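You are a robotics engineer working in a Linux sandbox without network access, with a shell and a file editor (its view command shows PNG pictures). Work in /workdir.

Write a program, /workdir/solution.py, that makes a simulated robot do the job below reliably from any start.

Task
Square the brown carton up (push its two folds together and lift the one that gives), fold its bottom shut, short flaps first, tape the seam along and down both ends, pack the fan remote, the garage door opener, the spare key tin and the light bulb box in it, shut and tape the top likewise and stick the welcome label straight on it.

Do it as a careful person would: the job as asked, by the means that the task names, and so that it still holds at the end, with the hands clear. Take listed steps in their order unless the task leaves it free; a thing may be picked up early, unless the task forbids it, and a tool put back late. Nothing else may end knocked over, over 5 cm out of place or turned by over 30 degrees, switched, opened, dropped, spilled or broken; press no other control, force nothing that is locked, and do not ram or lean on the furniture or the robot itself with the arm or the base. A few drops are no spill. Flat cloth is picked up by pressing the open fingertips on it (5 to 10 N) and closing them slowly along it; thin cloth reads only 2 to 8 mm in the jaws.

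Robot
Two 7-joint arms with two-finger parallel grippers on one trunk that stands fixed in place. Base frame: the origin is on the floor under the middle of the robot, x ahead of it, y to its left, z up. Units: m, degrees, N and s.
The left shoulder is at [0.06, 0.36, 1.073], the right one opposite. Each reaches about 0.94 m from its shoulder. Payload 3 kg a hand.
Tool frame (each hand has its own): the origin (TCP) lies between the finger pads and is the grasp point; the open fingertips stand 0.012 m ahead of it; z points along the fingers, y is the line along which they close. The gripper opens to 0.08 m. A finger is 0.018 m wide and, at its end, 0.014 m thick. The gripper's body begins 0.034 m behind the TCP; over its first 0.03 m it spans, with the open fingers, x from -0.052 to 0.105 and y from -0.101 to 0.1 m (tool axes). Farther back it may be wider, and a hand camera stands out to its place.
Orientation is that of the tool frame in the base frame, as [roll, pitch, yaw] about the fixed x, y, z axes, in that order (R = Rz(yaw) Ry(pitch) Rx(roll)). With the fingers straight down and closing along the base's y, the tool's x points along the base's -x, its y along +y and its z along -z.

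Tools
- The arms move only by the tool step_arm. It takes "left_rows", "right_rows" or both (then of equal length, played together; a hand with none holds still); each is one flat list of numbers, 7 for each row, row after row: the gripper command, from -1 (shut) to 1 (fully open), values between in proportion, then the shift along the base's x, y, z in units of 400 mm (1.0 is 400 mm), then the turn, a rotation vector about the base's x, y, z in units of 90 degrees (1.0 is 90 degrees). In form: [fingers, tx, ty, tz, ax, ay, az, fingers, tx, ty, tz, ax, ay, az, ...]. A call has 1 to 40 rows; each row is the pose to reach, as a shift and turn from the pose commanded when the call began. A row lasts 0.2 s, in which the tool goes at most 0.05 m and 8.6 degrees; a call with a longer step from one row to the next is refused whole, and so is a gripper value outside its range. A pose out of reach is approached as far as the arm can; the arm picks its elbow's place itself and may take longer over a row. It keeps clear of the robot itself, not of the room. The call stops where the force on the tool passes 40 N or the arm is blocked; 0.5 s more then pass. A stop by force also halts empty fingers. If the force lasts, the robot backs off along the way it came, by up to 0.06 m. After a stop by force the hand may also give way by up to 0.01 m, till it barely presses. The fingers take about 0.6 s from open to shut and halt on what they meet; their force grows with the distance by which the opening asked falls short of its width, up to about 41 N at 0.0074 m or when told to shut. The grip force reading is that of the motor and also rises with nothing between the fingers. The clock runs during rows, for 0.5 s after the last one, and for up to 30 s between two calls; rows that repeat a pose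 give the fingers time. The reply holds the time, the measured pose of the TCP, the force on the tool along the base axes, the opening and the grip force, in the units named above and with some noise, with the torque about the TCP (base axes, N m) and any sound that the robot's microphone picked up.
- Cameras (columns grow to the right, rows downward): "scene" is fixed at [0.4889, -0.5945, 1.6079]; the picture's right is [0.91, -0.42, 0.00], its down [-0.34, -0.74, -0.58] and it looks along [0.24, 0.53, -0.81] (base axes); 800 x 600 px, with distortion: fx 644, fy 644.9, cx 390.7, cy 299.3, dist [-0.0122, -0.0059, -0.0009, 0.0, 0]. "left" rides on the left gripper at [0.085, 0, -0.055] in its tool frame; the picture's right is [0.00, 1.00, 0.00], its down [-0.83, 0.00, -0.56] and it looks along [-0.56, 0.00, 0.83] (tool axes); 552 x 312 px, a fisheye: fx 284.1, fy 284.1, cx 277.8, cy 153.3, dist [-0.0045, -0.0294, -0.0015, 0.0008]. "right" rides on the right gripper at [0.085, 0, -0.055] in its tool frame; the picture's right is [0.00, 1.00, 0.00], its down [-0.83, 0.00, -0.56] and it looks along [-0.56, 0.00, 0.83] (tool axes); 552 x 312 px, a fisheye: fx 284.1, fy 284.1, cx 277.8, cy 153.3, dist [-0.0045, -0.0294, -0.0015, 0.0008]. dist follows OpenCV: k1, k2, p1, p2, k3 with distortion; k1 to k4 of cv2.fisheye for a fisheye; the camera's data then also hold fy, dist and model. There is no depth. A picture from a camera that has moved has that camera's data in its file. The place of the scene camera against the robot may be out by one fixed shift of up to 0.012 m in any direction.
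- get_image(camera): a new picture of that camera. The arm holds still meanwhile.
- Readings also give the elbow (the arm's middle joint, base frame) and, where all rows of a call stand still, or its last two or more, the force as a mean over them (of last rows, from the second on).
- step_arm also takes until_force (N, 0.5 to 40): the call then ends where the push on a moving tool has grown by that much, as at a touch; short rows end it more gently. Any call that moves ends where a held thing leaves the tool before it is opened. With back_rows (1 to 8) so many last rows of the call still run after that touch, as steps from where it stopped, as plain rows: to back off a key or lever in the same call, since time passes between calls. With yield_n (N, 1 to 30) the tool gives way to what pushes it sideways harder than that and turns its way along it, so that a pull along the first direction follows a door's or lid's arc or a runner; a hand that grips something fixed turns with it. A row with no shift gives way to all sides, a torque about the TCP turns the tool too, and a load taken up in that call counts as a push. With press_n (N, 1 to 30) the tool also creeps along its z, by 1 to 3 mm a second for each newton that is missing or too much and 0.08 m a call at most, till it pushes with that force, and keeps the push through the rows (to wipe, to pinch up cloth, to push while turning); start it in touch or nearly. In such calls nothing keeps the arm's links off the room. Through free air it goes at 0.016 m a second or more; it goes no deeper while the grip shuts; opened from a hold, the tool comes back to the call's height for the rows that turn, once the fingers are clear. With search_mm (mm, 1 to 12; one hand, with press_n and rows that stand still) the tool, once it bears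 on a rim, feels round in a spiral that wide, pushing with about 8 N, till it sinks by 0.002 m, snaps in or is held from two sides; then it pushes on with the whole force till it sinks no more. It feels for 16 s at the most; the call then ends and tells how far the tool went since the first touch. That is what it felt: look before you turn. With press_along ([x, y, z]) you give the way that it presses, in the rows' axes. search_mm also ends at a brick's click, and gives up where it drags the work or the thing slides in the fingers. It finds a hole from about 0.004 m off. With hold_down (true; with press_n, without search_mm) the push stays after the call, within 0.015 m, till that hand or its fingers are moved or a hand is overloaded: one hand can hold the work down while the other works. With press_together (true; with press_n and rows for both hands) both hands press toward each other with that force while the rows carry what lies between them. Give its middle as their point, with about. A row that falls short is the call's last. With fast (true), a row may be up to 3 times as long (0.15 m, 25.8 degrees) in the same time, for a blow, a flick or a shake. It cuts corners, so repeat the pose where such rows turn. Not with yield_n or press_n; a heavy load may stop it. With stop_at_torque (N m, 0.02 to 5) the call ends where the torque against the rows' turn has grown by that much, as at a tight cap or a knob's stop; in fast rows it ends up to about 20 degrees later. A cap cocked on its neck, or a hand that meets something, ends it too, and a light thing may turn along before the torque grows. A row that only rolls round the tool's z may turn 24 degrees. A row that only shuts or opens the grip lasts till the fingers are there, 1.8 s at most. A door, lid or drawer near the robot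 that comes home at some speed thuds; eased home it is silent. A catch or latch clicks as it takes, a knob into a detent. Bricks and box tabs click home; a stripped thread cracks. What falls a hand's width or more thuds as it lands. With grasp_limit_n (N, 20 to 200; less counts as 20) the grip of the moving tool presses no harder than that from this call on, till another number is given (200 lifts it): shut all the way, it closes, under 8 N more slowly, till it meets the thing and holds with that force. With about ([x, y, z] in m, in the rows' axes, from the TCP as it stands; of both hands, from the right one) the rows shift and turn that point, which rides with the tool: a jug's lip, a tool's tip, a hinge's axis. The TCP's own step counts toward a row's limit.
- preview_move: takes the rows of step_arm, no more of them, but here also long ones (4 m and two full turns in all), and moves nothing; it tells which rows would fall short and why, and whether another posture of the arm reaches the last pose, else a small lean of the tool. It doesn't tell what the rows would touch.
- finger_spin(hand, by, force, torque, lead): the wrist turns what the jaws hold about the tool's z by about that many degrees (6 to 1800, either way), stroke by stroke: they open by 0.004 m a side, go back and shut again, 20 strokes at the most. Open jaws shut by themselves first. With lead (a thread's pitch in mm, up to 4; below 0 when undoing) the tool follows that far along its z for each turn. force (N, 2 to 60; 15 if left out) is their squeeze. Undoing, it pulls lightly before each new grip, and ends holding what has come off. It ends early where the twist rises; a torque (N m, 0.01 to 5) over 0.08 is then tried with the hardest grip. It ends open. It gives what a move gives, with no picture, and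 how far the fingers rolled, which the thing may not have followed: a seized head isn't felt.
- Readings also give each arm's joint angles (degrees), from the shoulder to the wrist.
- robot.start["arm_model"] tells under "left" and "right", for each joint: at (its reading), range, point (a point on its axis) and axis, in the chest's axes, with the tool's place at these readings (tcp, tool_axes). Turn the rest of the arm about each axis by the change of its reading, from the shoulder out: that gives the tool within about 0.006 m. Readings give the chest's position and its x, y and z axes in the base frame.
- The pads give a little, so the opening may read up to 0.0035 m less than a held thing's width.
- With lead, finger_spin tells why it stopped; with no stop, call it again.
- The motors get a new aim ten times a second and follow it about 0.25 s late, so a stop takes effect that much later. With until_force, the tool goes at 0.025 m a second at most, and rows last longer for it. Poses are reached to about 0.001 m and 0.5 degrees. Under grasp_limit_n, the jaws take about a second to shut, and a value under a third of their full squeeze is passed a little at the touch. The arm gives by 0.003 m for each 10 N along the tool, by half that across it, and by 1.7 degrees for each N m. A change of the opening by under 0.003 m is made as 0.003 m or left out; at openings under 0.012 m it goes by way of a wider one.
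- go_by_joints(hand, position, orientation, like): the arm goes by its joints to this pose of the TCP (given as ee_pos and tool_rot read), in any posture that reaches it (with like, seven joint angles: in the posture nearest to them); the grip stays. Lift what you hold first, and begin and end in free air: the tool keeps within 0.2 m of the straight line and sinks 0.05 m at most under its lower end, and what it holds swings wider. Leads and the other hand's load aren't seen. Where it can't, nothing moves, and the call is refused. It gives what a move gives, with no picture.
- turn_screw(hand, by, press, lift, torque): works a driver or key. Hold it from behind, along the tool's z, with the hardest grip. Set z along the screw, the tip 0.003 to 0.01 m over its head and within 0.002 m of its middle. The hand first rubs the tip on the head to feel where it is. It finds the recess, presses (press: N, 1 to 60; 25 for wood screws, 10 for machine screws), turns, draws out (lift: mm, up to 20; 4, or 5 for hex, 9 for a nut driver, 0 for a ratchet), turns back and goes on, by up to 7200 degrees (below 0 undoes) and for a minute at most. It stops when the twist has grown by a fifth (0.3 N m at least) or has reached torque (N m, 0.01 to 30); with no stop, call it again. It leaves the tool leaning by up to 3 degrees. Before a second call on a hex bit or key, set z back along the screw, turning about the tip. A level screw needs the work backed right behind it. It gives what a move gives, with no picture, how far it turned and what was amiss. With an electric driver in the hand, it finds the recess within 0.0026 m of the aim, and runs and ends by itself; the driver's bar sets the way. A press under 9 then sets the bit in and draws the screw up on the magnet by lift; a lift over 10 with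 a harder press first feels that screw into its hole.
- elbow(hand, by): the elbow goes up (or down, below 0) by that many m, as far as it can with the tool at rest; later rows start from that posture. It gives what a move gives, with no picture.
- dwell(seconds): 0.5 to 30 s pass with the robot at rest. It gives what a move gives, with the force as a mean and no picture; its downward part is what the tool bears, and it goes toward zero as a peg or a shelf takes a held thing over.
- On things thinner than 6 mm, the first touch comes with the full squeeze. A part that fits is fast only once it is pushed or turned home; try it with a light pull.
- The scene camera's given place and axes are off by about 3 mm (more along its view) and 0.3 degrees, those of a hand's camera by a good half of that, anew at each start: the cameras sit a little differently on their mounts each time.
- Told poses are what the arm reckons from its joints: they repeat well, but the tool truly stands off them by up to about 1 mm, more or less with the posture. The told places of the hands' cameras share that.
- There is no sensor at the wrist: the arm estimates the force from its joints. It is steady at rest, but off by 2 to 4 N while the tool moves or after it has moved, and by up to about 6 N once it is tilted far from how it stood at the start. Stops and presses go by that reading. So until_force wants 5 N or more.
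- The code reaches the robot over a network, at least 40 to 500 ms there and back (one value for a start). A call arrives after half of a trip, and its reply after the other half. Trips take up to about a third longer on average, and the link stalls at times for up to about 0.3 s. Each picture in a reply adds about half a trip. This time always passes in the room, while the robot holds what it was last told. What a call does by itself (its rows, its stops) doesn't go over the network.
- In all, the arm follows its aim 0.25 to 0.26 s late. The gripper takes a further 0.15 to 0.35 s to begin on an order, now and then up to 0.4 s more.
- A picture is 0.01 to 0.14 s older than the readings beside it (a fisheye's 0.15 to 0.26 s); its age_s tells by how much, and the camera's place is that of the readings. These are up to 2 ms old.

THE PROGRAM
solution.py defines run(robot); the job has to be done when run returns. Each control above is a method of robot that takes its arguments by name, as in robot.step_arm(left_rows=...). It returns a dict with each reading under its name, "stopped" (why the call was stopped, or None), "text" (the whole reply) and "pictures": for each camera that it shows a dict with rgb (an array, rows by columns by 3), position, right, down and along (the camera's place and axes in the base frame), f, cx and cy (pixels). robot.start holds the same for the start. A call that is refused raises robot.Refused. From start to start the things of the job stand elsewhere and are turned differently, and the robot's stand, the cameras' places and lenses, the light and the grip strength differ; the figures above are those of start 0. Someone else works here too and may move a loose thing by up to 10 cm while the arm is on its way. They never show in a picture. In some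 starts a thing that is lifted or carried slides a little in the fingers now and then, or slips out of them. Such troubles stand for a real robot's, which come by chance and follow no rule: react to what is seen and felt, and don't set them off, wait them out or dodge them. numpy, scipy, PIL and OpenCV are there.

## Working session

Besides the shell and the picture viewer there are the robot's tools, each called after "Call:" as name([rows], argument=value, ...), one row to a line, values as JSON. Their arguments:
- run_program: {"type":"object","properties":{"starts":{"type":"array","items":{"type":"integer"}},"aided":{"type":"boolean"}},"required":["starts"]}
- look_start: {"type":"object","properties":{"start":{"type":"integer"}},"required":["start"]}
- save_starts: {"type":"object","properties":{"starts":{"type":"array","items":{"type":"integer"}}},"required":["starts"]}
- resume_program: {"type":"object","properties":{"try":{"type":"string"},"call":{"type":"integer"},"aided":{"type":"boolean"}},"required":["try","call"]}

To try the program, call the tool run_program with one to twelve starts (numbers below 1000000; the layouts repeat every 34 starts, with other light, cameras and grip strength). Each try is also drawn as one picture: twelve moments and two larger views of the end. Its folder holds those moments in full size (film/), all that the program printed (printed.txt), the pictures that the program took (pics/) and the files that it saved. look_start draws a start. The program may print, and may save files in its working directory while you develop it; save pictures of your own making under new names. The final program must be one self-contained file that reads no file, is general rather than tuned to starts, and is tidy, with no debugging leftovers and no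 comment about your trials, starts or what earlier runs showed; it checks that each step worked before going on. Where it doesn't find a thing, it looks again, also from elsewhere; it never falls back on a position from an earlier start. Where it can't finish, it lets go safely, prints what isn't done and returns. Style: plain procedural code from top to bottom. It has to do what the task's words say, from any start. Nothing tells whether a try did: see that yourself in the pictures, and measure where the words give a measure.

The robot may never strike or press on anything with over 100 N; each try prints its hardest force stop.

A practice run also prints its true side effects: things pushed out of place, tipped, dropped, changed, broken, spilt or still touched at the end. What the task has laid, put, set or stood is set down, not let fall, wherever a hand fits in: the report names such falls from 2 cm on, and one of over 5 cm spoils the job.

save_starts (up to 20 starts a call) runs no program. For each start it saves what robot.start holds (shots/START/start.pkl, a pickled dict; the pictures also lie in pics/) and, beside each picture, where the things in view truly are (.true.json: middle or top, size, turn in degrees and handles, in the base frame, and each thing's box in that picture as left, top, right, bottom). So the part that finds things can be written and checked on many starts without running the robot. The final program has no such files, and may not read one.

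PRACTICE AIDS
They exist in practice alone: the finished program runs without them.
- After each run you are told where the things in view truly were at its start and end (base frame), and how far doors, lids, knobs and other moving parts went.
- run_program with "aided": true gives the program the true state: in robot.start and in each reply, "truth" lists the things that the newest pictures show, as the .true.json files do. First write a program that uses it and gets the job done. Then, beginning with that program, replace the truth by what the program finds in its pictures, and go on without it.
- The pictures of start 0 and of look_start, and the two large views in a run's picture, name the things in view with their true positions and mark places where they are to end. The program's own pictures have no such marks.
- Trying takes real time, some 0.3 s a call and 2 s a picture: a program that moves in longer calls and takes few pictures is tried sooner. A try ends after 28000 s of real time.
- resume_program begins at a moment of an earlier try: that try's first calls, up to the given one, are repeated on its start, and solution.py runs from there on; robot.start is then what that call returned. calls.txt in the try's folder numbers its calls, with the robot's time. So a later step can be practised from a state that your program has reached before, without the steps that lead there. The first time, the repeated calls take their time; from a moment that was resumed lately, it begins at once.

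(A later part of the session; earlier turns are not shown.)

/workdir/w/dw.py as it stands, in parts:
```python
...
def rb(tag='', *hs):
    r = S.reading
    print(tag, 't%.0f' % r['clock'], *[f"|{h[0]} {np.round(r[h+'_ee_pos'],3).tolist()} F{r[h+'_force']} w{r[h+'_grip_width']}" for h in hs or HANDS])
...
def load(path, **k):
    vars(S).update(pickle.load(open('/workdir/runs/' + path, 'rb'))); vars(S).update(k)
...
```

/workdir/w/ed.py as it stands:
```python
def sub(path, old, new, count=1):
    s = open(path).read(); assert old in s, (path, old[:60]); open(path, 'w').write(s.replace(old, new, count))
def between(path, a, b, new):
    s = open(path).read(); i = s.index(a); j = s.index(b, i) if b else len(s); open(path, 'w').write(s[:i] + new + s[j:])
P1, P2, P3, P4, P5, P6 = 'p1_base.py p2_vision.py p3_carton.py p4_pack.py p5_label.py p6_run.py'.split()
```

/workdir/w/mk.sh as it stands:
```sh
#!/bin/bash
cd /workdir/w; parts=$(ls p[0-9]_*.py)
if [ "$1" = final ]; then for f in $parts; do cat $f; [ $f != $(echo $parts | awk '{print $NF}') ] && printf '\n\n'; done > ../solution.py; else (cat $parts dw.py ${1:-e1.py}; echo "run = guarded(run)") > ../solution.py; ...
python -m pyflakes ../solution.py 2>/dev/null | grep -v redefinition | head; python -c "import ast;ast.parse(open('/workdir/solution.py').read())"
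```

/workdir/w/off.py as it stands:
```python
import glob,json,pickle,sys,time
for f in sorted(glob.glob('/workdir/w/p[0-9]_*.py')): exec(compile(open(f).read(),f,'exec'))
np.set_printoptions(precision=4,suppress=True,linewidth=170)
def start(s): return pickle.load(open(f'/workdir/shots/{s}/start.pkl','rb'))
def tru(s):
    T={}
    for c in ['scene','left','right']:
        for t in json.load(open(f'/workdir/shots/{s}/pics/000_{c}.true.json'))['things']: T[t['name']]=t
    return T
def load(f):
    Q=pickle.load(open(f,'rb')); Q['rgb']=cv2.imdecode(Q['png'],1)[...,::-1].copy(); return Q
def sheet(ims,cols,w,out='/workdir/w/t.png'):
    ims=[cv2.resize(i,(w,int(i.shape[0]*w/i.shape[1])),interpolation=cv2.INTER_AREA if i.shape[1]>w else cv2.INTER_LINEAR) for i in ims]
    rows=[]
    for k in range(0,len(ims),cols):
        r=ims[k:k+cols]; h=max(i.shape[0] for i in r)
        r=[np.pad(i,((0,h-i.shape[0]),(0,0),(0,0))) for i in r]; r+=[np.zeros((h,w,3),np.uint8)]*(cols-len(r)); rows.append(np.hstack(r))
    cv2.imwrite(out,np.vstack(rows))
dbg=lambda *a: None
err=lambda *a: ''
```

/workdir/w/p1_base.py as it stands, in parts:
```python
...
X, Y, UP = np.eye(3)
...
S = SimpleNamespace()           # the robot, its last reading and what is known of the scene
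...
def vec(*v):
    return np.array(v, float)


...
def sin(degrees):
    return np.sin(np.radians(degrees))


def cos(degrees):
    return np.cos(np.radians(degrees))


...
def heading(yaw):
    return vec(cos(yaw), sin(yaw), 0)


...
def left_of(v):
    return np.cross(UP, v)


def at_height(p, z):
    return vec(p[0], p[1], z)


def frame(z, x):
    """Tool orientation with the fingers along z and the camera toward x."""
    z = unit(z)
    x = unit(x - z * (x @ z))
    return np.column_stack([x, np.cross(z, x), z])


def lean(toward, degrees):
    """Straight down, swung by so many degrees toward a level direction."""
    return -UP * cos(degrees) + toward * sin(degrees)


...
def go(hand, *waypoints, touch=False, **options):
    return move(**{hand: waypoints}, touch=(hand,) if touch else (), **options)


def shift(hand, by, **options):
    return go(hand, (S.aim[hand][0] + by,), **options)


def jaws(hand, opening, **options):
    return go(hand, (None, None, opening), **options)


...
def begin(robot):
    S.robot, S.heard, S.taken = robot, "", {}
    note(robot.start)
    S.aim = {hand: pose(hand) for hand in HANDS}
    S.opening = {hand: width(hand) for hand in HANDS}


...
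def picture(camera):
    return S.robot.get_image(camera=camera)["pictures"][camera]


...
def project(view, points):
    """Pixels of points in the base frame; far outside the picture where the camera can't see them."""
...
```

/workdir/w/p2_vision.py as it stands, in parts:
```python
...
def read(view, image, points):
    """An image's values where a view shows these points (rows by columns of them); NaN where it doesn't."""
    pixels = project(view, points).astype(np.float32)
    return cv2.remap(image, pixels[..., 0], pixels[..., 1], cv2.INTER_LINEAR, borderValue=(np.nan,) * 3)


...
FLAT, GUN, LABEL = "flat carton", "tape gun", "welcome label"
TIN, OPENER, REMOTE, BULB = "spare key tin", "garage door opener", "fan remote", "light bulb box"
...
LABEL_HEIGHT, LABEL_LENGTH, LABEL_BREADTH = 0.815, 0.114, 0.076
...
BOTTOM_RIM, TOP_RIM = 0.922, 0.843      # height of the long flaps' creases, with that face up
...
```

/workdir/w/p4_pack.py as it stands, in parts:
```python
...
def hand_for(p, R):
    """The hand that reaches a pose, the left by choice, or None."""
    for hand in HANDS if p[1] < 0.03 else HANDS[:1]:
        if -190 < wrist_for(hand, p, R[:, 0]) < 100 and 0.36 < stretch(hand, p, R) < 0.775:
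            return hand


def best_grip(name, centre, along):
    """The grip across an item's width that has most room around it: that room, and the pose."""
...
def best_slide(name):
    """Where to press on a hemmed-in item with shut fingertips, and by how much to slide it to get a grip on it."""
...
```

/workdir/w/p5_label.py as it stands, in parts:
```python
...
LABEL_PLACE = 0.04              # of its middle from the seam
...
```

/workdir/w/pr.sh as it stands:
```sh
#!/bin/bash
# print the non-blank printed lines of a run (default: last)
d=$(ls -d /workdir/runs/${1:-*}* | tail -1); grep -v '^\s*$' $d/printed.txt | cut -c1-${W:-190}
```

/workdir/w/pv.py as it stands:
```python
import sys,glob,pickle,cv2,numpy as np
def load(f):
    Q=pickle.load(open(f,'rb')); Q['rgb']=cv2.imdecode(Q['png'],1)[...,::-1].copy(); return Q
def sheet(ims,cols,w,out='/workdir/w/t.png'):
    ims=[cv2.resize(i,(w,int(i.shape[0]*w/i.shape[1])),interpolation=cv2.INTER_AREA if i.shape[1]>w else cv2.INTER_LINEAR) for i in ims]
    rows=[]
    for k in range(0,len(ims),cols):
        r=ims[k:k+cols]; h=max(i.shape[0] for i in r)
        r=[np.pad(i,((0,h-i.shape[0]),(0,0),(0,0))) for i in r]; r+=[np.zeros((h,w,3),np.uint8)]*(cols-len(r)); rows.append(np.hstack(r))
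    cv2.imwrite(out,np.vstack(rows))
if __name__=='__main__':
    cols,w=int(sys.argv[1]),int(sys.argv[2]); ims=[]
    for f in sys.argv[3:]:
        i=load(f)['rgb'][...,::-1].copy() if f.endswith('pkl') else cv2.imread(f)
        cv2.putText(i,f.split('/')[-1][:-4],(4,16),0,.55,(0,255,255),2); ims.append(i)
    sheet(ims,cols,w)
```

```bash
cd /workdir/w; ./pr.sh 081_start102 | sed -n '/===== 6/,$p' | grep -vE '^  q|carton \[' | head -36| cut -c1-170; echo; ./pr.sh 081_start121 | sed -n '/===== 6/,/===== 8/p' | grep -vE '^  q|carton \[|pic' | head -60 | cut -c1-150; echo;  ./pr.sh 081_start104 | sed -n '/===== 9/,$p' | grep -vE 'carton \[' | head -30 | cut -c1-170
```

```text
===== 6 packing the fan remote t645 call 262
  pic 54 left
  pic 55 right
BOX [ 0.5995 -0.4008] yaw 6.8 skew 0.4 err [0.2 0.2] -0.2 true skew 0.2  btf=-1.5 bw=89.8 ftf=-1.5 rtf=1
  pic 56 right
  pic 57 left
   locate fan remote sure 1.13 [0.6532 0.1114] 139.7 err [-0.8  0.4] -0.3 z0.750 tilt 0
grip t668 |l [0.654, 0.112, 0.757] F[0.1, 1.3, 1.8] w0.0396
set t676 |l [0.57, -0.2, 0.757] F[-0.5, 1.5, 1.6] w0.0614
  pic 58 right
   locate fan remote sure 1.15 [ 0.5699 -0.2003] -179.8 err [-0.1 -0.3] 0.2 z0.750 tilt 0
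grip t693 |r [0.57, -0.201, 0.762] F[-0.7, 0.3, -0.1] w0.0
Letting go, as the fan remote isn't in the fingers.
FAILED Failed("the fan remote isn't in the fingers") ['fetch_and_put:1328', 'put_in_carton:1314', 'grip_item:1279', 'grip:574', 'need:29']
 t693 |l [0.419, 0.3, 1.119] F[-1.0, 0.2, 2.0] w0.0795 |r [0.57, -0.201, 0.762] F[-0.7, 0.3, -0.1] w0.0
  pic 59 left
  pic 60 right
BOX [ 0.5991 -0.4006] yaw 6.8 skew 0.3 err [-0.3  0.5] -0.2 true skew 0.2  btf=-1.5 bw=89.8 ftf=-1.5 rtf=1
  pic 61 right
INSIDE 0.056 0.059
   fan remote {'centre': [0.606, -0.278, 0.75], 'size': [0.105, 0.04, 0.02], 'yaw': 179.0, 'tilt': 0, 'foot_top_z': [0.74, 0.76]}
  pic 62 right
   locate fan remote sure 1.04 [ 0.6048 -0.2774] 178.9 err [-1.2  0.6] -0.1 z0.750 tilt 0
  pic 63 right
   locate fan remote sure 1.08 [ 0.6047 -0.2778] 179.1 err [-1.3  0.2] 0.1 z0.750 tilt 0
  pic 64 right
   locate fan remote sure 1.07 [ 0.6061 -0.2771] 178.9 err [0.1 0.9] -0.1 z0.750 tilt 0
  pic 65 right
   locate fan remote sure 1.07 [ 0.6052 -0.2777] 179.0 err [-0.8  0.3] 0.0 z0.750 tilt 0
  pic 66 right
   locate fan remote sure 1.10 [ 0.6054 -0.2767] 178.9 err [-0.6  1.3] -0.1 z0.750 tilt 0
  pic 67 right
   locate fan remote sure 1.07 [ 0.605  -0.2779] 179.1 err [-1.   0.1] 0.1 z0.750 tilt 0
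  pic 68 right
   locate fan remote sure 1.09 [ 0.6059 -0.2769] 178.9 err [-0.1  1.1] -0.1 z0.750 tilt 0
  pic 69 right

===== 6 packing the fan remote t629 call 263
BOX [ 0.6006 -0.3932] yaw 10.6 skew 0.1 err [0.4 3.5] 0.6 true skew 0.2  btf=-1.5 bw=89.8 ftf=-1.5 rtf=0.9
   locate fan remote sure 1.17 [0.7227 0.1761] -26.0 err [-0.3  0.1] 0.0 z0.750 tilt 0
grip t650 |l [0.722, 0.177, 0.757] F[1.1, -0.4, 0.6] w0.0398
set t659 |l [0.57, -0.2, 0.757] F[-0.4, 0.3, 0.3] w0.0616
   locate fan remote sure 1.15 [ 0.5698 -0.2001] -0.2 err [-1.2 -0.1] -0.2 z0.750 tilt 0
grip t684 |l [0.541, -0.2, 0.756] F[0.2, 0.8, 1.1] w0.0398
set t691 |l [0.541, -0.2, 0.756] F[-0.1, 0.2, 1.1] w0.0616
   locate fan remote sure 1.14 [ 0.571  -0.1997] 0.4 err [-1.   0.3] 0.4 z0.750 tilt 0
grip t710 |r [0.571, -0.2, 0.761] F[-0.8, -1.9, 2.4] w0.0398
low t723 |r [0.603, -0.409, 0.804] F[-0.5, -0.5, -0.9] w0.0398
set t726 |r [0.604, -0.409, 0.792] F[-0.3, -0.2, 1.9] w0.0558
BOX [ 0.6    -0.3928] yaw 10.9 skew 0.0 err [1.2 3.2] -0.1 true skew 0.2  btf=-1.5 bw=89.8 ftf=-1.5 rtf=0.9 rw=90.2
INSIDE 0.065 0.150
   fan remote {'centre': [0.604, -0.411, 0.778], 'size': [0.105, 0.04, 0.02], 'yaw': -80.0, 'tilt': 0, 'foot_top_z': [0.768, 0.788]}
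===== 7 packing the light bulb box t740 call 310
BOX [ 0.6006 -0.3922] yaw 10.7 skew -0.0 err [1.9 3.8] -0.3 true skew 0.2  btf=-1.5 bw=89.8 ftf=-1.5 rtf=0.9
   locate light bulb box sure 0.98 [0.6796 0.0664] -81.6 err [ 0.6 -0.6] 0.4 z0.759 tilt 0
   locate light bulb box sure 0.99 [0.6697 0.1205] -81.5 err [-0.3  0.5] 0.5 z0.759 tilt 0
grip t774 |l [0.668, 0.133, 0.767] F[0.6, 0.6, 0.8] w0.0371
set t783 |l [0.558, -0.2, 0.765] F[0.1, -0.8, 0.7] w0.0601
   locate light bulb box sure 0.99 [ 0.5695 -0.1995] -179.7 err [-0.5  0.5] 0.3 z0.759 tilt 0
grip t808 |l [0.546, -0.199, 0.766] F[1.0, -0.3, 0.7] w0.0371
set t814 |l [0.547, -0.2, 0.765] F[0.3, 0.3, 0.0] w0.0601
   locate light bulb box sure 0.98 [ 0.5703 -0.1997] 179.5 err [-0.7  0.3] 0.5 z0.759 tilt 0
grip t842 |l [0.548, -0.199, 0.766] F[1.2, -0.5, 0.2] w0.0371
   STOP stopped in row 1 (left hand): the force on the tool changed by as much as was asked; the commanded pose now lies on the row's line, as far alo
set t848 |l [0.547, -0.2, 0.766] F[0.9, -0.2, 0.5] w0.0601
   locate light bulb box sure 0.98 [ 0.5697 -0.2002] 179.9 err [-0.3 -0.2] -0.1 z0.759 tilt 0
grip t876 |l [0.547, -0.2, 0.765] F[0.3, 0.4, 0.2] w0.0371
set t883 |l [0.547, -0.2, 0.765] F[0.3, 0.2, 0.4] w0.0601
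   locate light bulb box sure 0.98 [ 0.5704 -0.1998] -179.7 err [-0.6  0.2] 0.3 z0.759 tilt 0
grip t911 |l [0.547, -0.199, 0.765] F[0.5, 0.2, -0.5] w0.0371
set t917 |l [0.547, -0.2, 0.766] F[0.7, -0.3, -0.7] w0.0601
   locate light bulb box sure 0.98 [ 0.5702 -0.1996] 179.9 err [-0.8  0.4] -0.1 z0.759 tilt 0
grip t945 |l [0.547, -0.199, 0.765] F[0.0, -0.9, 0.6] w0.0371
set t951 |l [0.547, -0.2, 0.766] F[0.4, -0.3, 0.5] w0.0601
Letting go, as the light bulb box can't be brought to hand.
FAILED Failed("the light bulb box can't be brought to hand") ['fetch_and_put:1330']
 t952 |l [0.547, -0.199, 0.865] F[0.8, -0.3, -0.7] w0.0601 |r [0.419, -0.56, 1.119] F[0.8, -0.7, 1.0] w0.0796
BOX [ 0.5998 -0.3927] yaw 10.9 skew 0.1 err [1.1 3.3] -0.1 true skew 0.2  btf=-1.5 bw=89.8 ftf=-1.5 rtf=0.9 rw=90.2
INSIDE 0.000 0.000
   light bulb box {'centre': [0.571, -0.201, 0.759], 'size': [0.085, 0.038, 0.038], 'yaw': -1.0, 'tilt': 0, 'foot_top_z': [0.74, 0.778]}
   locate light bulb box sure 0.99 [ 0.5693 -0.1999] 179.4 err [-1.7  1.1] 0.4 z0.759 tilt 0
grip t992 |l [0.546, -0.199, 0.766] F[0.4, 0.1, 0.3] w0.0371
   STOP stopped in row 1 (left hand): the force on the tool changed by as much as was asked; the commanded pose now lies on the row's line, as far alo
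set t999 |l [0.548, -0.2, 0.766] F[-0.6, 0.3, -0.3] w0.0601
   locate light bulb box sure 0.99 [ 0.571  -0.2001] 179.4 err [-1.  -0.1] 0.4 z0.759 tilt 0
grip t1027 |l [0.548, -0.2, 0.766] F[0.7, 0.5, 0.4] w0.0371
set t1033 |l [0.547, -0.2, 0.765] F[0.4, 0.4, -0.5] w0.0601
   locate light bulb box sure 0.98 [ 0.5703 -0.1997] -180.0 err [-0.7  0.3] 0.0 z0.759 tilt 0
grip t1061 |l [0.547, -0.2, 0.766] F[-0.4, 0.3, 0.2] w0.0371
set t1068 |l [0.546, -0.2, 0.765] F[0.7, 0.9, -0.8] w0.0601
   locate light bulb box sure 0.99 [ 0.5693 -0.2005] 179.9 err [-1.7  0.5] -0.1 z0.759 tilt 0
grip t1096 |l [0.547, -0.2, 0.765] F[0.3, 0.7, -0.1] w0.0371
set t1103 |l [0.547, -0.2, 0.765] F[1.1, 0.3, 1.5] w0.0601
   locate light bulb box sure 0.99 [ 0.5702 -0.2   ] 179.8 err [-0.8  0. ] -0.2 z0.759 tilt 0
grip t1132 |l [0.548, -0.199, 0.766] F[0.9, -0.7, 1.1] w0.0371
set t1138 |l [0.546, -0.199, 0.766] F[0.2, 1.4, -0.7] w0.0601
   locate light bulb box sure 0.99 [ 0.5689 -0.1993] 179.9 err [-1.1  0.7] 0.9 z0.759 tilt 0

===== 9 sticking the label on t1047 call 441
  pic 87 left
  pic 88 right
BOX [ 0.6153 -0.2412] yaw 10.0 skew 0.9  btf=90.1 ftf=90.3 ltf=90.5
  pic 89 left
   locate welcome label sure 0.90 [ 0.6744 -0.0168] 1.4 err [ 1.4 -0.8] 0.4
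  q [48, 23, -7, 122, -105, 33, 48] [-8, -27, -11, 129, 13, 73, -80]
in t1062 |l [0.63, -0.017, 0.832] F[-2.5, 0.4, 0.2] w0.0296
  q [43, 38, -7, 107, -111, 30, 52] [-8, -26, -11, 129, 13, 73, -80]
shut t1063 |l [0.63, -0.017, 0.833] F[-3.5, -0.1, 0.4] w0.0004
held t1075 |r [0.688, -0.301, 0.859] F[-10.8, 1.7, 26.4] w0.04
  q [46, 18, -5, 122, -99, 33, 39] [1, 36, -4, 101, 43, 61, -130]
  q [55, 41, 0, 85, -74, 52, 23] [1, 36, -4, 101, 43, 60, -130]
laid t1083 |l [0.575, -0.208, 0.876] F[-5.0, 1.6, 3.3] w0.0004 |r [0.688, -0.301, 0.859] F[-7.3, 0.9, 24.8] w0.04
  q [42, 48, 12, 81, -50, 48, 4] [1, 36, -4, 101, 43, 60, -130]
rub t1093 |l [0.643, -0.196, 0.869] F[0.3, 3.2, 9.4] w0.0004
rub t1098 |l [0.606, -0.203, 0.869] F[-2.4, 1.4, 8.6] w0.0004
   STOP stopped in row 5 (left hand): the force on the tool passed its limit at 40 N (the readings are from after the stop); the commanded pose is now the mea
Letting go, as a move of the left hand ended early (stopped in row 5 (left hand): the force on the tool passed its limit at 40 N (the readings are from after the stop); t
FAILED Failed('a move of the left hand ended early (stopped in row 5 (left hand): the force on the tool passed its limit at 40 N (the readings are from after the stop); t
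 t1100 |l [0.57, -0.21, 0.906] F[-2.8, 1.1, 2.1] w0.0004 |r [0.69, -0.301, 0.86] F[-4.0, 1.0, 7.2] w0.04
  q [39, 46, 17, 79, -39, 51, -6] [1, 36, -4, 100, 43, 61, -130]
  pic 90 left
  pic 91 right
  pic 92 left
  pic 93 right
  pic 94 left
  pic 95 right
  pic 96 left
  pic 97 right
```

```bash
cd /workdir/runs/081_start104; ls film; grep -nE ' 10[4-9][0-9]\.| 110[0-9]\.' calls.txt | awk '{print $1,$2,$4}' | tr '\n' ';'; python ../../w/pv.py 3 552 v089* v090* v091* ../081_start109/v089* ../081_start109/v090* ../081_start109/v092*; ../../w/pr.sh 081_start109 | sed -n '/===== 9/,$p' | grep -vE 'carton \[' | head -30 | cut -c1-170
```

```text
00_0s.png
01_41s.png
02_91s.png
03_136s.png
04_195s.png
05_273s.png
06_438s.png
07_605s.png
08_753s.png
09_883s.png
10_1091s.png
11_1259s.png
437:437 1040.0 get_image;438:438 1041.4 step_arm;439:439 1045.4 step_arm;440:440 1045.5 get_image;441:441 1047.0 step_arm;442:442 1050.5 step_arm;443:443 1050.6 get_image;444:444 1050.9 get_image;445:445 1054.0 step_arm;446:446 1054.1 get_image;447:447 1057.9 step_arm;448:448 1062.2 step_arm;449:449 1063.4 step_arm;450:450 1068.9 step_arm;451:451 1072.3 step_arm;452:452 1074.8 step_arm;453:453 1076.9 step_arm;454:454 1079.4 step_arm;455:455 1083.0 step_arm;456:456 1084.8 step_arm;457:457 1088.3 step_arm;458:458 1090.5 step_arm;459:459 1093.0 step_arm;460:460 1093.8 step_arm;461:461 1095.3 step_arm;462:462 1097.7 step_arm;463:463 1098.5 step_arm;464:464 1100.2 step_arm;465:465 1102.0 step_arm;466:466 1105.7 step_arm;467:467 1107.7 step_arm;===== 9 sticking the label on t1079 call 440
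  pic 87 left
  pic 88 right
BOX [ 0.6148 -0.2401] yaw 9.8 skew 0.7  btf=90.2 ftf=90.4 ltf=91.8
  pic 89 left
   locate welcome label sure 1.18 [0.808  0.1312] -0.1 err [-1.   1.2] -0.1
  q [35, 30, -17, 110, -132, 15, 62] [-4, -27, -15, 130, 11, 73, -79]
in t1095 |l [0.764, 0.131, 0.832] F[-1.2, -0.8, -3.5] w0.0301
  q [31, 47, -16, 90, -131, 11, 63] [-3, -27, -15, 129, 11, 73, -79]
shut t1096 |l [0.764, 0.131, 0.832] F[-0.8, -0.6, -3.8] w0.0003
held t1108 |r [0.687, -0.3, 0.86] F[-9.5, 0.1, 26.0] w0.0399
  q [39, 26, -23, 109, -124, 10, 53] [5, 36, -8, 101, 46, 62, -131]
  q [63, 41, -11, 86, -68, 48, 22] [5, 36, -8, 101, 46, 62, -131]
laid t1118 |l [0.574, -0.207, 0.876] F[-2.0, -1.2, -2.6] w0.0003 |r [0.687, -0.3, 0.86] F[-5.4, 0.0, 25.2] w0.0399
  q [48, 47, 4, 82, -43, 45, 0] [5, 36, -8, 101, 46, 62, -131]
rub t1128 |l [0.642, -0.195, 0.859] F[-2.7, 3.1, 9.7] w0.0
rub t1133 |l [0.604, -0.202, 0.859] F[-1.9, 2.5, 9.9] w0.0
rub t1138 |l [0.566, -0.208, 0.859] F[-3.3, 4.2, 10.0] w0.0
  pic 90 left
  pic 91 right
BOX [ 0.6153 -0.2405] yaw 9.8 skew 0.6  btf=90.3 ftf=90.3 ltf=90.8
  pic 92 left
   locate welcome label sure 0.70 [ 0.6083 -0.1997] 10.1 err [-0.7  2.3] 0.1
LABEL 8.556898593310875e-05 0.0413608875555882 0.2206789501883737
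   welcome label {'centre': [0.609, -0.202, 0.845], 'size': [0.076, 0.114, 0.0], 'yaw': -80.0, 'tilt': 0, 'foot_top_z': [0.844, 0.845]}
===== 10 putting the tape gun back t1148 call 471
  pic 93 right
   locate tape gun sure 0.99 [ 0.6658 -0.4876] 7.6 err [1.8 0.4] 0.6
The carton is packed, taped and labelled.
```

View /workdir/w/t.png

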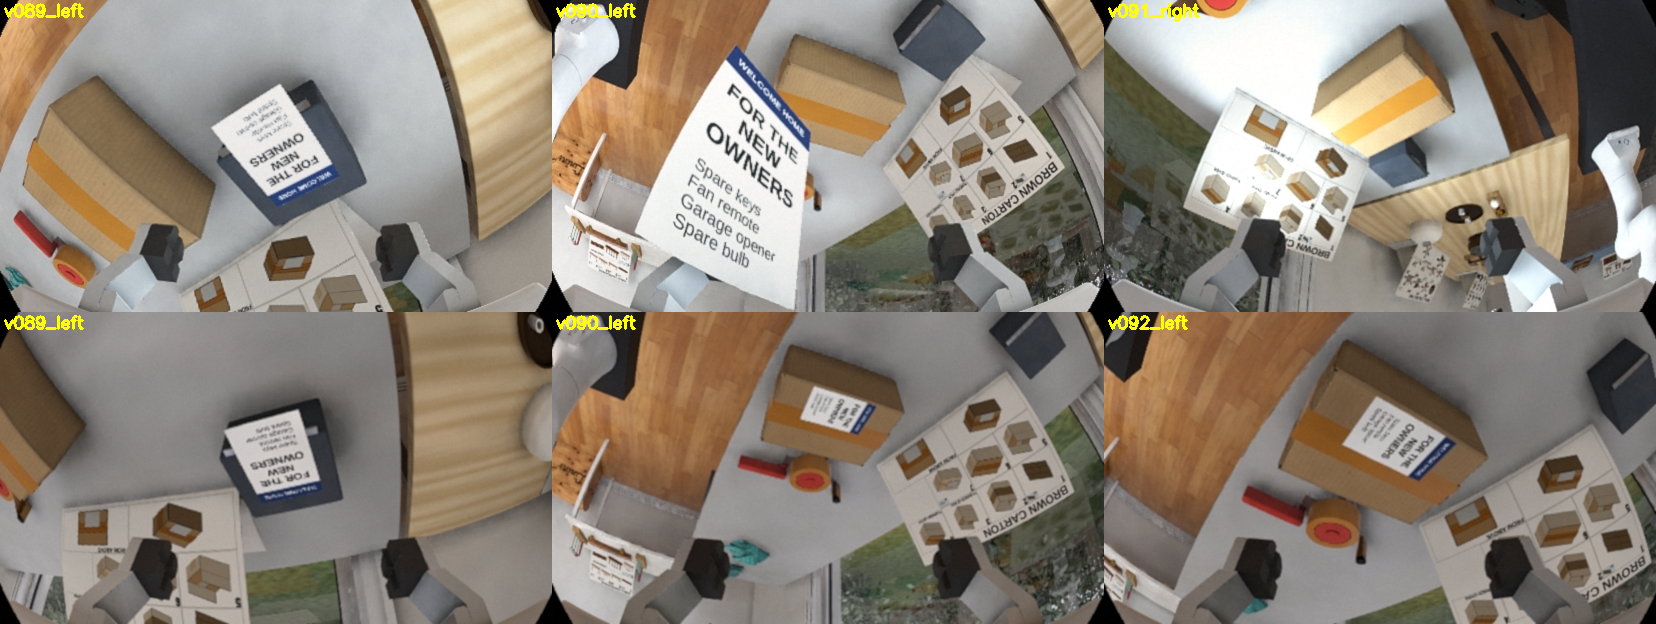

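```bash
cd /workdir/w; cat > e1.py <<'E'
def lt(tag):
    picture('scene'); v = S.Tnow.get(LABEL); rb(tag, 'left'); print('     ', v and (v['centre'], v['yaw'], v['tilt'], v['foot_top_z']))
def run(robot):
    begin(robot); load('081_start104/state9.pkl', box=(vec(.6153,-.2412,0), heading(10)))
    top = TOP_RIM + .002
    centre, along = S.box
    across = left_of(along)
    end = at_height(centre + across * LABEL_PLACE + along * LABEL_LENGTH / 2, top)
    def laying(slopes, up=0.0):
        p = end + UP * up + sum(n * (UP * sin(a) - along * cos(a)) for n, a in zip((0.038, 0.038, 0.03), slopes))
        return p, frame(lean(along, 90 - slopes[2]), across)
    lt('start')
    go("left", laying((55, 47, 32), -0.002), step=0.006, hold=1); lt('touch')
    for s in (30, 35, 40), (10, 25, 50), (0, 8, 60):
        go("left", laying(s), step=0.006, hold=1); lt(str(s))
    jaws("left", 0.016, hold=3); lt('open')
    for k in range(8):
        shift("left", -S.aim["left"][1][:, 2] * 0.005, step=0.006, hold=1); lt('back')
E
./mk.sh
```

```text
(no output)
```

Call:
resume_program(try="081_start104", call=453, aided=true)

```text
start 104: the program ran to its end; ended at 1099 s after 27 calls; force stops 0; side effects: ho label is still touched; ho carton back top is still touched; picture: runs/082_start104/film.png
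truly, at the start (base frame, m): brown carton middle [0.665, -0.216, 0.742], turned -78.0 degrees; fan remote middle [0.522, -0.069, 0.75], turned -178.0 degrees; brown carton inside top [0.621, -0.225, 0.823], turned -78.0 degrees; garage door opener middle [0.482, 0.134, 0.75], turned -131.0 degrees; spare key tin middle [0.53, 0.03, 0.752], turned 79.0 degrees; light bulb box middle [0.679, 0.117, 0.759], turned 123.0 degrees; welcome label middle [0.673, -0.016, 0.815], turned -89.0 degrees; globe bulb middle [0.53, 0.388, 0.772], turned -90.0 degrees; label feeder middle [0.699, -0.016, 0.777], turned -89.0 degrees; brown carton front bottom flap middle [0.575, -0.235, 0.742], turned to 0.0 degrees (shut 90.0, open 0.0); brown carton left bottom flap middle [0.573, -0.204, 0.748], turned to 0.0 degrees (shut 90.0, open 0.0); brown carton back bottom flap middle [0.607, -0.391, 0.751], turned to 0.0 degrees (shut 90.0, open 0.0); finial nut middle [0.53, 0.432, 0.774], turned -90.0 degrees; center post middle [0.53, 0.475, 0.791], turned -90.0 degrees; brown carton left wall middle [0.659, -0.187, 0.748], turned to 2.0 degrees (shut 90.0, open 0.0); brown carton back wall middle [0.697, -0.373, 0.751], turned to 178.0 degrees (shut 90.0, open 0.0)
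truly, at the end (base frame, m): brown carton middle [0.601, -0.16, 0.793], turned 10.0 degrees; fan remote middle [0.608, -0.228, 0.778], turned -80.0 degrees; brown carton inside top [0.615, -0.241, 0.748], turned 10.0 degrees; garage door opener middle [0.619, -0.283, 0.753], turned 100.0 degrees; spare key tin middle [0.605, -0.203, 0.756], turned -80.0 degrees; light bulb box middle [0.608, -0.225, 0.807], turned -80.0 degrees; welcome label middle [0.588, -0.205, 0.878], turned -79.0 degrees; brown carton back top flap middle [0.619, -0.282, 0.843], turned to 90.1 degrees (shut 90.0, open 0.0); brown carton left top flap middle [0.543, -0.254, 0.839], turned to 90.5 degrees (shut 90.0, open 0.0); brown carton front top flap middle [0.608, -0.2, 0.843], turned to 90.2 degrees (shut 90.0, open 0.0); brown carton back wall middle [0.626, -0.322, 0.792], turned to 89.1 degrees (shut 90.0, open 0.0); brown carton right wall middle [0.724, -0.222, 0.792], turned to 90.9 degrees (shut 90.0, open 0.0); brown carton left wall middle [0.503, -0.26, 0.792], turned to 90.9 degrees (shut 90.0, open 0.0); brown carton back bottom flap middle [0.619, -0.282, 0.742], turned to 90.0 degrees (shut 90.0, open 0.0); brown carton left bottom flap middle [0.543, -0.254, 0.746], turned to 89.7 degrees (shut 90.0, open 0.0); brown carton front bottom flap middle [0.608, -0.2, 0.742], turned to 90.0 degrees (shut 90.0, open 0.0)
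truly, parts that move: brown carton front bottom flap turns from 90 (shut) to 0 (open) degrees: 0 at the start, -0.1 to 90.3 on the way, 90 at the end; brown carton left bottom flap turns from 90 (shut) to 0 (open) degrees: 0 at the start, 0 to 150.7 on the way, 89.7 at the end; brown carton back bottom flap turns from 90 (shut) to 0 (open) degrees: 0 at the start, 0 to 90.3 on the way, 90 at the end; brown carton left wall turns from 90 (shut) to 0 (open) degrees: 2 at the start, 2 to 135 on the way, 90.9 at the end; brown carton back wall turns from 90 (shut) to 0 (open) degrees: 178 at the start, 45 to 178 on the way, 89.1 at the end; brown carton left top flap turns from 90 (shut) to 0 (open) degrees: 0 at the start, 0 to 151.5 on the way, 90.5 at the end; brown carton front top flap turns from 90 (shut) to 0 (open) degrees: 0 at the start, -3.4 to 90.3 on the way, 90.2 at the end; brown carton back top flap turns from 90 (shut) to 0 (open) degrees: 0 at the start, -2.8 to 90.3 on the way, 90.1 at the end
-79.0, 32, [0.844, 0.904])
  pic 13 scene
back t1097 |l [0.558, -0.21, 0.905] F[-1.4, -0.5, 0.4] w0.0164
      ([0.592, -0.204, 0.876], -79.0, 34, [0.844, 0.908])
  pic 14 scene
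back t1098 |l [0.556, -0.21, 0.909] F[-1.4, -0.2, 0.0] w0.0164
      ([0.588, -0.205, 0.878], -79.0, 37, [0.844, 0.913])
```

```bash
cd /workdir/w; ./pr.sh | grep -v pic | paste - - | cut -c1-200; cd $(ls -d ../runs/* | tail -1); python - <<'E'
exec(open('/workdir/w/off.py').read())
ims=[]
for f in sorted(glob.glob('v*scene.pkl'))[:12]:
    Q=load(f); u,v=project(Q,vec(.6,-.2,.87)).astype(int); ims.append(Q['rgb'][v-70:v+60,u-90:u+90,::-1])
sheet(ims,4,400)
E
```

```text
start t1077 |l [0.592, -0.205, 0.961] F[-2.9, 2.5, 0.5] w0.0004	      ([0.626, -0.199, 0.928], -80.0, 44, [0.891, 0.966])
touch t1080 |l [0.594, -0.204, 0.917] F[-3.1, 1.1, 0.7] w0.0004	      ([0.628, -0.199, 0.884], -79.0, 45, [0.846, 0.922])
(30, 35, 40) t1082 |l [0.578, -0.207, 0.905] F[-2.2, 0.4, -0.3] w0.0004	      ([0.617, -0.201, 0.878], -79.0, 36, [0.844, 0.911])
(10, 25, 50) t1083 |l [0.575, -0.208, 0.891] F[-2.9, -0.6, 0.8] w0.0004	      ([0.616, -0.201, 0.871], -80.0, 27, [0.844, 0.898])
(0, 8, 60) t1086 |l [0.574, -0.208, 0.875] F[-4.9, -0.7, 1.2] w0.0004	      ([0.616, -0.201, 0.864], -80.0, 7, [0.844, 0.883])
open t1088 |l [0.576, -0.208, 0.875] F[-2.1, 0.8, 0.7] w0.0164	      ([0.617, -0.2, 0.861], -79.0, 17, [0.844, 0.877])
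back t1089 |l [0.573, -0.208, 0.879] F[-2.5, 0.1, 0.6] w0.0164	      ([0.613, -0.201, 0.863], -79.0, 19, [0.844, 0.882])
back t1090 |l [0.571, -0.208, 0.884] F[-2.1, 0.7, 0.6] w0.0164	      ([0.61, -0.201, 0.865], -79.0, 22, [0.844, 0.886])
back t1092 |l [0.568, -0.208, 0.888] F[-1.6, 0.6, 1.3] w0.0164	      ([0.607, -0.202, 0.868], -79.0, 24, [0.844, 0.891])
back t1093 |l [0.566, -0.208, 0.892] F[-1.6, 1.1, 0.8] w0.0164	      ([0.604, -0.202, 0.87], -79.0, 26, [0.844, 0.895])
back t1094 |l [0.564, -0.209, 0.896] F[-0.6, -0.3, 1.7] w0.0164	      ([0.6, -0.203, 0.872], -79.0, 29, [0.844, 0.9])
back t1096 |l [0.561, -0.209, 0.901] F[-2.1, 0.0, 1.7] w0.0164	      ([0.596, -0.203, 0.874], -79.0, 32, [0.844, 0.904])
back t1097 |l [0.558, -0.21, 0.905] F[-1.4, -0.5, 0.4] w0.0164	      ([0.592, -0.204, 0.876], -79.0, 34, [0.844, 0.908])
back t1098 |l [0.556, -0.21, 0.909] F[-1.4, -0.2, 0.0] w0.0164	      ([0.588, -0.205, 0.878], -79.0, 37, [0.844, 0.913])
```

View /workdir/w/t.png

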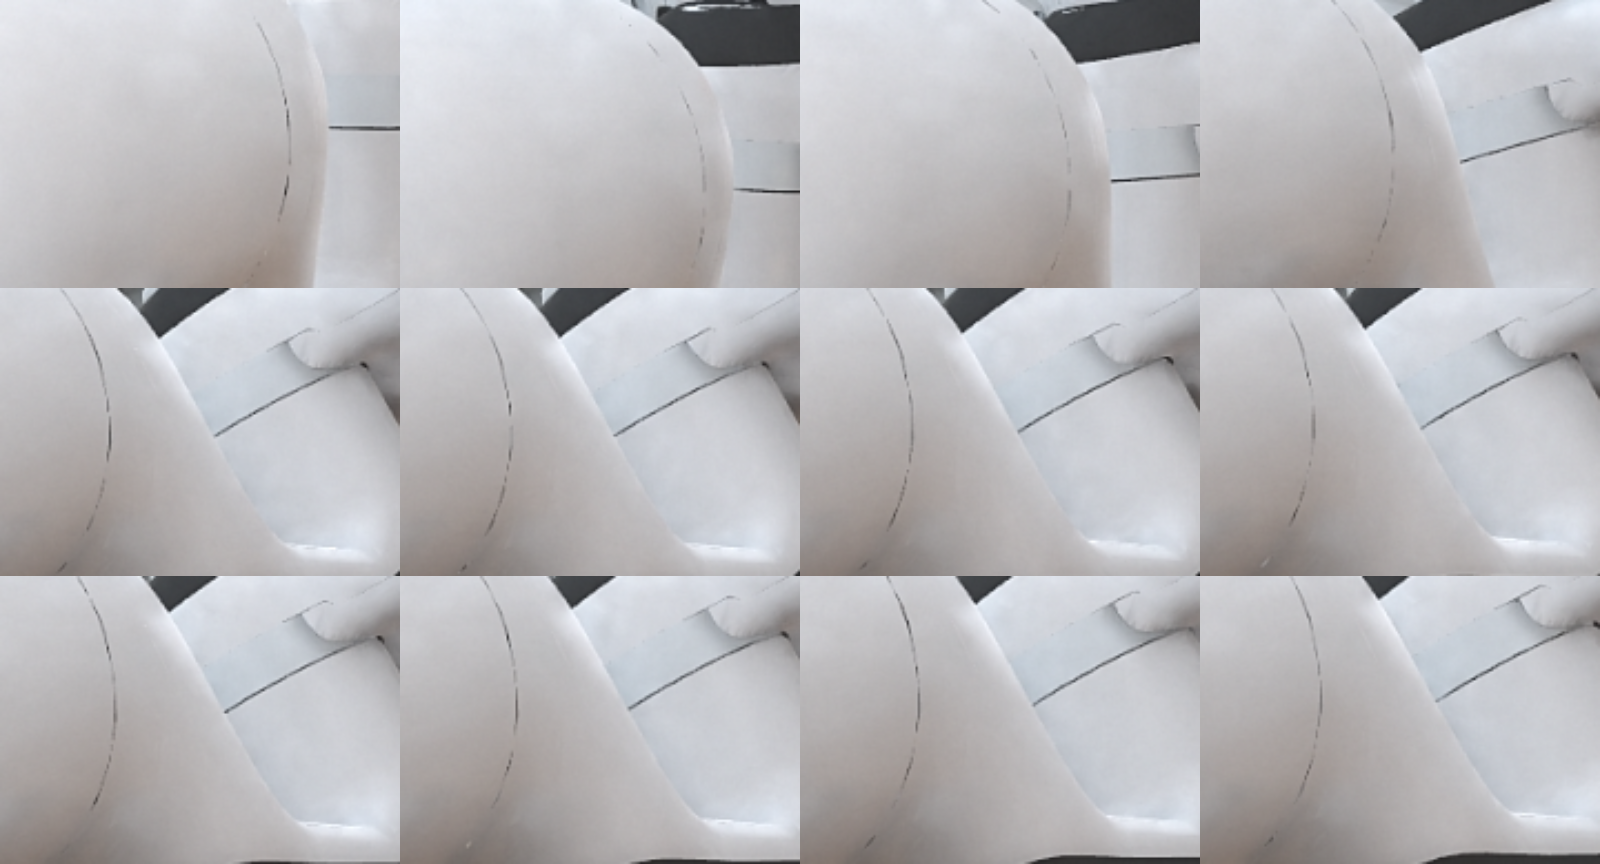

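```bash
cd /workdir/w; python - <<'E'
from ed import *
between('e1.py',"    lt('start')",None,'''    go("left", laying((55, 47, 32), -0.002), step=0.006, hold=1)
    go("left", laying((30, 35, 40)), laying((10, 25, 50)), laying((0, 8, 60)), step=0.006, hold=1); lt('8')
    for up in (0.002, 0, -0.002, -0.004):
        go("left", laying((0, 0, 60), up), step=0.006, hold=1, touch=True); lt(up)
    R = S.aim['left'][1]; y = R[:, 1] * np.sign(R[2, 1])
    go("left", (S.aim['left'][0] + y * .006 + UP * .002, None, .012), hold=3); lt('open')
    for k in range(8):
        shift("left", -S.aim["left"][1][:, 2] * 0.005, step=0.006, hold=1); lt('back')
''')
E
./mk.sh
```

```text
(no output)
```

Call:
resume_program(try="081_start104", call=453, aided=true)

```text
start 104: the program ran to its end; ended at 1100 s after 29 calls; force stops 0; side effects: ho carton back top is still touched; picture: runs/083_start104/film.png
truly, at the start (base frame, m): brown carton middle [0.665, -0.216, 0.742], turned -78.0 degrees; fan remote middle [0.522, -0.069, 0.75], turned -178.0 degrees; brown carton inside top [0.621, -0.225, 0.823], turned -78.0 degrees; garage door opener middle [0.482, 0.134, 0.75], turned -131.0 degrees; spare key tin middle [0.53, 0.03, 0.752], turned 79.0 degrees; light bulb box middle [0.679, 0.117, 0.759], turned 123.0 degrees; welcome label middle [0.673, -0.016, 0.815], turned -89.0 degrees; globe bulb middle [0.53, 0.388, 0.772], turned -90.0 degrees; label feeder middle [0.699, -0.016, 0.777], turned -89.0 degrees; brown carton front bottom flap middle [0.575, -0.235, 0.742], turned to 0.0 degrees (shut 90.0, open 0.0); brown carton left bottom flap middle [0.573, -0.204, 0.748], turned to 0.0 degrees (shut 90.0, open 0.0); brown carton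 back bottom flap middle [0.607, -0.391, 0.751], turned to 0.0 degrees (shut 90.0, open 0.0); finial nut middle [0.53, 0.432, 0.774], turned -90.0 degrees; center post middle [0.53, 0.475, 0.791], turned -90.0 degrees; brown carton left wall middle [0.659, -0.187, 0.748], turned to 2.0 degrees (shut 90.0, open 0.0); brown carton back wall middle [0.697, -0.373, 0.751], turned to 178.0 degrees (shut 90.0, open 0.0)
truly, at the end (base frame, m): brown carton middle [0.602, -0.16, 0.793], turned 10.0 degrees; welcome label middle [0.608, -0.202, 0.845], turned -80.0 degrees; brown carton back top flap middle [0.62, -0.282, 0.843], turned to 90.1 degrees (shut 90.0, open 0.0); brown carton front top flap middle [0.609, -0.2, 0.843], turned to 90.2 degrees (shut 90.0, open 0.0); brown carton back wall middle [0.627, -0.322, 0.792], turned to 89.1 degrees (shut 90.0, open 0.0); brown carton right wall middle [0.724, -0.222, 0.792], turned to 90.9 degrees (shut 90.0, open 0.0); brown carton left wall middle [0.504, -0.26, 0.792], turned to 90.9 degrees (shut 90.0, open 0.0); brown carton back bottom flap middle [0.62, -0.281, 0.742], turned to 90.0 degrees (shut 90.0, open 0.0); brown carton front bottom flap middle [0.608, -0.2, 0.742], turned to 90.0 degrees (shut 90.0, open 0.0); label feeder middle [0.699, -0.016, 0.777], turned -89.0 degrees; carton leaflet middle [0.946, -0.189, 0.873], turned -75.0 degrees; red tape gun middle [0.678, -0.606, 0.769], turned 2.0 degrees
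truly, parts that move: brown carton front bottom flap turns from 90 (shut) to 0 (open) degrees: 0 at the start, 0 to 90 on the way, 90 at the end; brown carton left bottom flap turns from 90 (shut) to 0 (open) degrees: 0 at the start, 0 to 0 on the way, 0 at the end; brown carton back bottom flap turns from 90 (shut) to 0 (open) degrees: 0 at the start, 0 to 90 on the way, 90 at the end; brown carton left wall turns from 90 (shut) to 0 (open) degrees: 2 at the start, 2 to 90.9 on the way, 90.9 at the end; brown carton back wall turns from 90 (shut) to 0 (open) degrees: 178 at the start, 89.1 to 178 on the way, 89.1 at the end; brown carton back top flap turns from 90 (shut) to 0 (open) degrees: 90.1 at the start, 90.1 to 90.1 on the way, 90.1 at the end; brown carton right top flap turns from 90 (shut) to 0 (open) degrees: 90.6 at the start, 90.6 to 90.6 on the way, 90.6 at the end; brown carton right wall turns from 90 (shut) to 0 (open) degrees: 90.9 at the start, 90.9 to 90.9 on the way, 90.9 at the end
 -80.0, 23, [0.844, 0.886])
  pic 13 scene
back t1098 |l [0.562, -0.209, 0.902] F[-1.7, -0.8, 0.2] w0.0124
      ([0.608, -0.202, 0.845], -80.0, 0, [0.844, 0.845])
  pic 14 scene
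back t1100 |l [0.56, -0.209, 0.906] F[-2.5, -0.6, 0.4] w0.0124
      ([0.608, -0.202, 0.845], -80.0, 0, [0.844, 0.845])
```

```bash
cd /workdir/w; ./pr.sh | grep -v pic | paste - - | cut -c1-200
```

```text
8 t1082 |l [0.576, -0.208, 0.876] F[-2.4, 1.5, 1.6] w0.0004	      ([0.618, -0.2, 0.864], -80.0, 9, [0.844, 0.884])
0.002 t1084 |l [0.575, -0.208, 0.871] F[-0.5, 0.4, 1.3] w0.0004	      ([0.616, -0.201, 0.863], -80.0, 4, [0.844, 0.881])
0 t1085 |l [0.574, -0.208, 0.872] F[-5.0, -0.9, 1.1] w0.0004	      ([0.616, -0.201, 0.862], -80.0, 2, [0.844, 0.879])
-0.002 t1086 |l [0.574, -0.208, 0.87] F[-5.8, -0.9, 3.3] w0.0004	      ([0.616, -0.201, 0.861], -80.0, 0, [0.844, 0.878])
-0.004 t1087 |l [0.574, -0.208, 0.87] F[-7.1, 2.8, 7.3] w0.0004	      ([0.616, -0.201, 0.861], -80.0, 0, [0.844, 0.878])
open t1089 |l [0.579, -0.207, 0.872] F[-2.4, 0.8, 1.2] w0.0124	      ([0.613, -0.201, 0.863], -80.0, 22, [0.844, 0.881])
back t1090 |l [0.577, -0.207, 0.876] F[-2.1, 0.3, 0.9] w0.0124	      ([0.613, -0.201, 0.864], -80.0, 23, [0.844, 0.883])
back t1092 |l [0.575, -0.207, 0.88] F[-1.8, -0.1, 1.7] w0.0124	      ([0.614, -0.201, 0.865], -80.0, 24, [0.844, 0.885])
back t1093 |l [0.572, -0.208, 0.885] F[-1.8, -0.3, 1.6] w0.0124	      ([0.614, -0.201, 0.865], -80.0, 24, [0.844, 0.886])
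back t1094 |l [0.57, -0.208, 0.889] F[-0.8, -1.6, 1.9] w0.0124	      ([0.614, -0.201, 0.865], -80.0, 24, [0.844, 0.886])
back t1096 |l [0.567, -0.208, 0.894] F[-2.8, -0.5, 2.3] w0.0124	      ([0.614, -0.201, 0.865], -80.0, 24, [0.844, 0.886])
back t1097 |l [0.565, -0.209, 0.898] F[-2.1, -1.0, 0.6] w0.0124	      ([0.614, -0.201, 0.865], -80.0, 23, [0.844, 0.886])
back t1098 |l [0.562, -0.209, 0.902] F[-1.7, -0.8, 0.2] w0.0124	      ([0.608, -0.202, 0.845], -80.0, 0, [0.844, 0.845])
back t1100 |l [0.56, -0.209, 0.906] F[-2.5, -0.6, 0.4] w0.0124	      ([0.608, -0.202, 0.845], -80.0, 0, [0.844, 0.845])
```

```bash
cd /workdir/w
for s in 102 104 109 121; do ./pr.sh 081_start$s | grep -oE '^(short|rub|shut t[0-9]* \|l [^|]*w0.000|laid).*' | grep -oE 'w0\.0[0]*[0-9]?\b' | sort | uniq -c | tr '\n' ' '; echo; done
cat > k8.py <<'E'
exec(open('off.py').read())
vars(S).update(pickle.load(open('/workdir/runs/081_start102/state6.pkl','rb')))
S.places[REMOTE]=vec(.605,-.277,0),heading(179); S.box=vec(.599,-.4006,0),heading(6.8)
t=time.time(); print(best_grip(REMOTE,*S.places[REMOTE])); f,room,p,R,by=best_slide(REMOTE); print(f,room,p,R,by,hand_for(p,R),time.time()-t)
E
python k8.py; ./pr.sh 081_start102 | sed -n '/===== 6/,$p' | grep -E 'locate fan' | awk '{print $6,$7,$8,$9}' | tr '\n' ';' | cut -c1-900
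```

```text
      2 w0.0 
      4 w0.0       4 w0.0004       1 w0.04 
      7 w0.0       2 w0.0003 
      7 w0.0       2 w0.0004 
(np.float64(-0.06604078073487205), array([ 0.5767, -0.2765,  0.757 ]), array([[-0.9998,  0.0175, -0.    ],
       [ 0.0175,  0.9998,  0.    ],
       [ 0.    ,  0.    , -1.    ]]))
-0.013900445694709065 0.014979147742083795 [ 0.584  -0.2677  0.7747] [[-0.     -1.     -0.    ]
 [-0.6691  0.     -0.7431]
 [ 0.7431  0.     -0.6691]] [-0.0148  0.0837  0.    ] right 0.9479830265045166
[0.6532 0.1114] 139.7 err;[ 0.5699 -0.2003] -179.8;[ 0.6048 -0.2774] 178.9;[ 0.6047 -0.2778] 179.1;[ 0.6061 -0.2771] 178.9;[ 0.6052 -0.2777] 179.0;[ 0.6054 -0.2767] 178.9;[ 0.605 -0.2779] 179.1;[ 0.6059 -0.2769] 178.9;[ 0.6048 -0.2782] 178.9;[ 0.6055 -0.2769] 178.8;[ 0.6052 -0.2778] 179.0;[ 0.6062 -0.277 ];[ 0.6055 -0.2777] 179.0;[ 0.6061 -0.2769] 178.9;[ 0.6053 -0.2777] 179.1;[ 0.6094 -0.2704] 178.6;[ 0.6089 -0.2713] 178.9;[ 0.6103 -0.2619] 179.2;[ 0.6099 -0.2622] 179.3;[ 0.6104 -0.2618] 179.2;[ 0.6103 -0.2621] 179.3;[ 0.6114 -0.254 ];[ 0.6112 -0.2547] 179.2;[ 0.6145 -0.2496] 179.1;[ 0.6143 -0.2499] 179.2;[ 0.6182 -0.2439] 179.7;[ 0.6177 -0.2444] 179.8;[ 0.6183 -0.244 ];[ 0.6175 -0.2446] 179.7;[ 0.6182 -0.2442] 179.6;[ 0.6178 -0.2443] 179.8;[ 0.618 -0.2442] 179.6;[ 0.6175 -0.2445] 179.8;[ 0.6176 -0.2441] 179.7;[ 0.6175 -0.2445] 179.8;[ 0.6179 -0.2442] 179.7;[ 0.6181 -0.2444] 179.7;[ 0.6
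```

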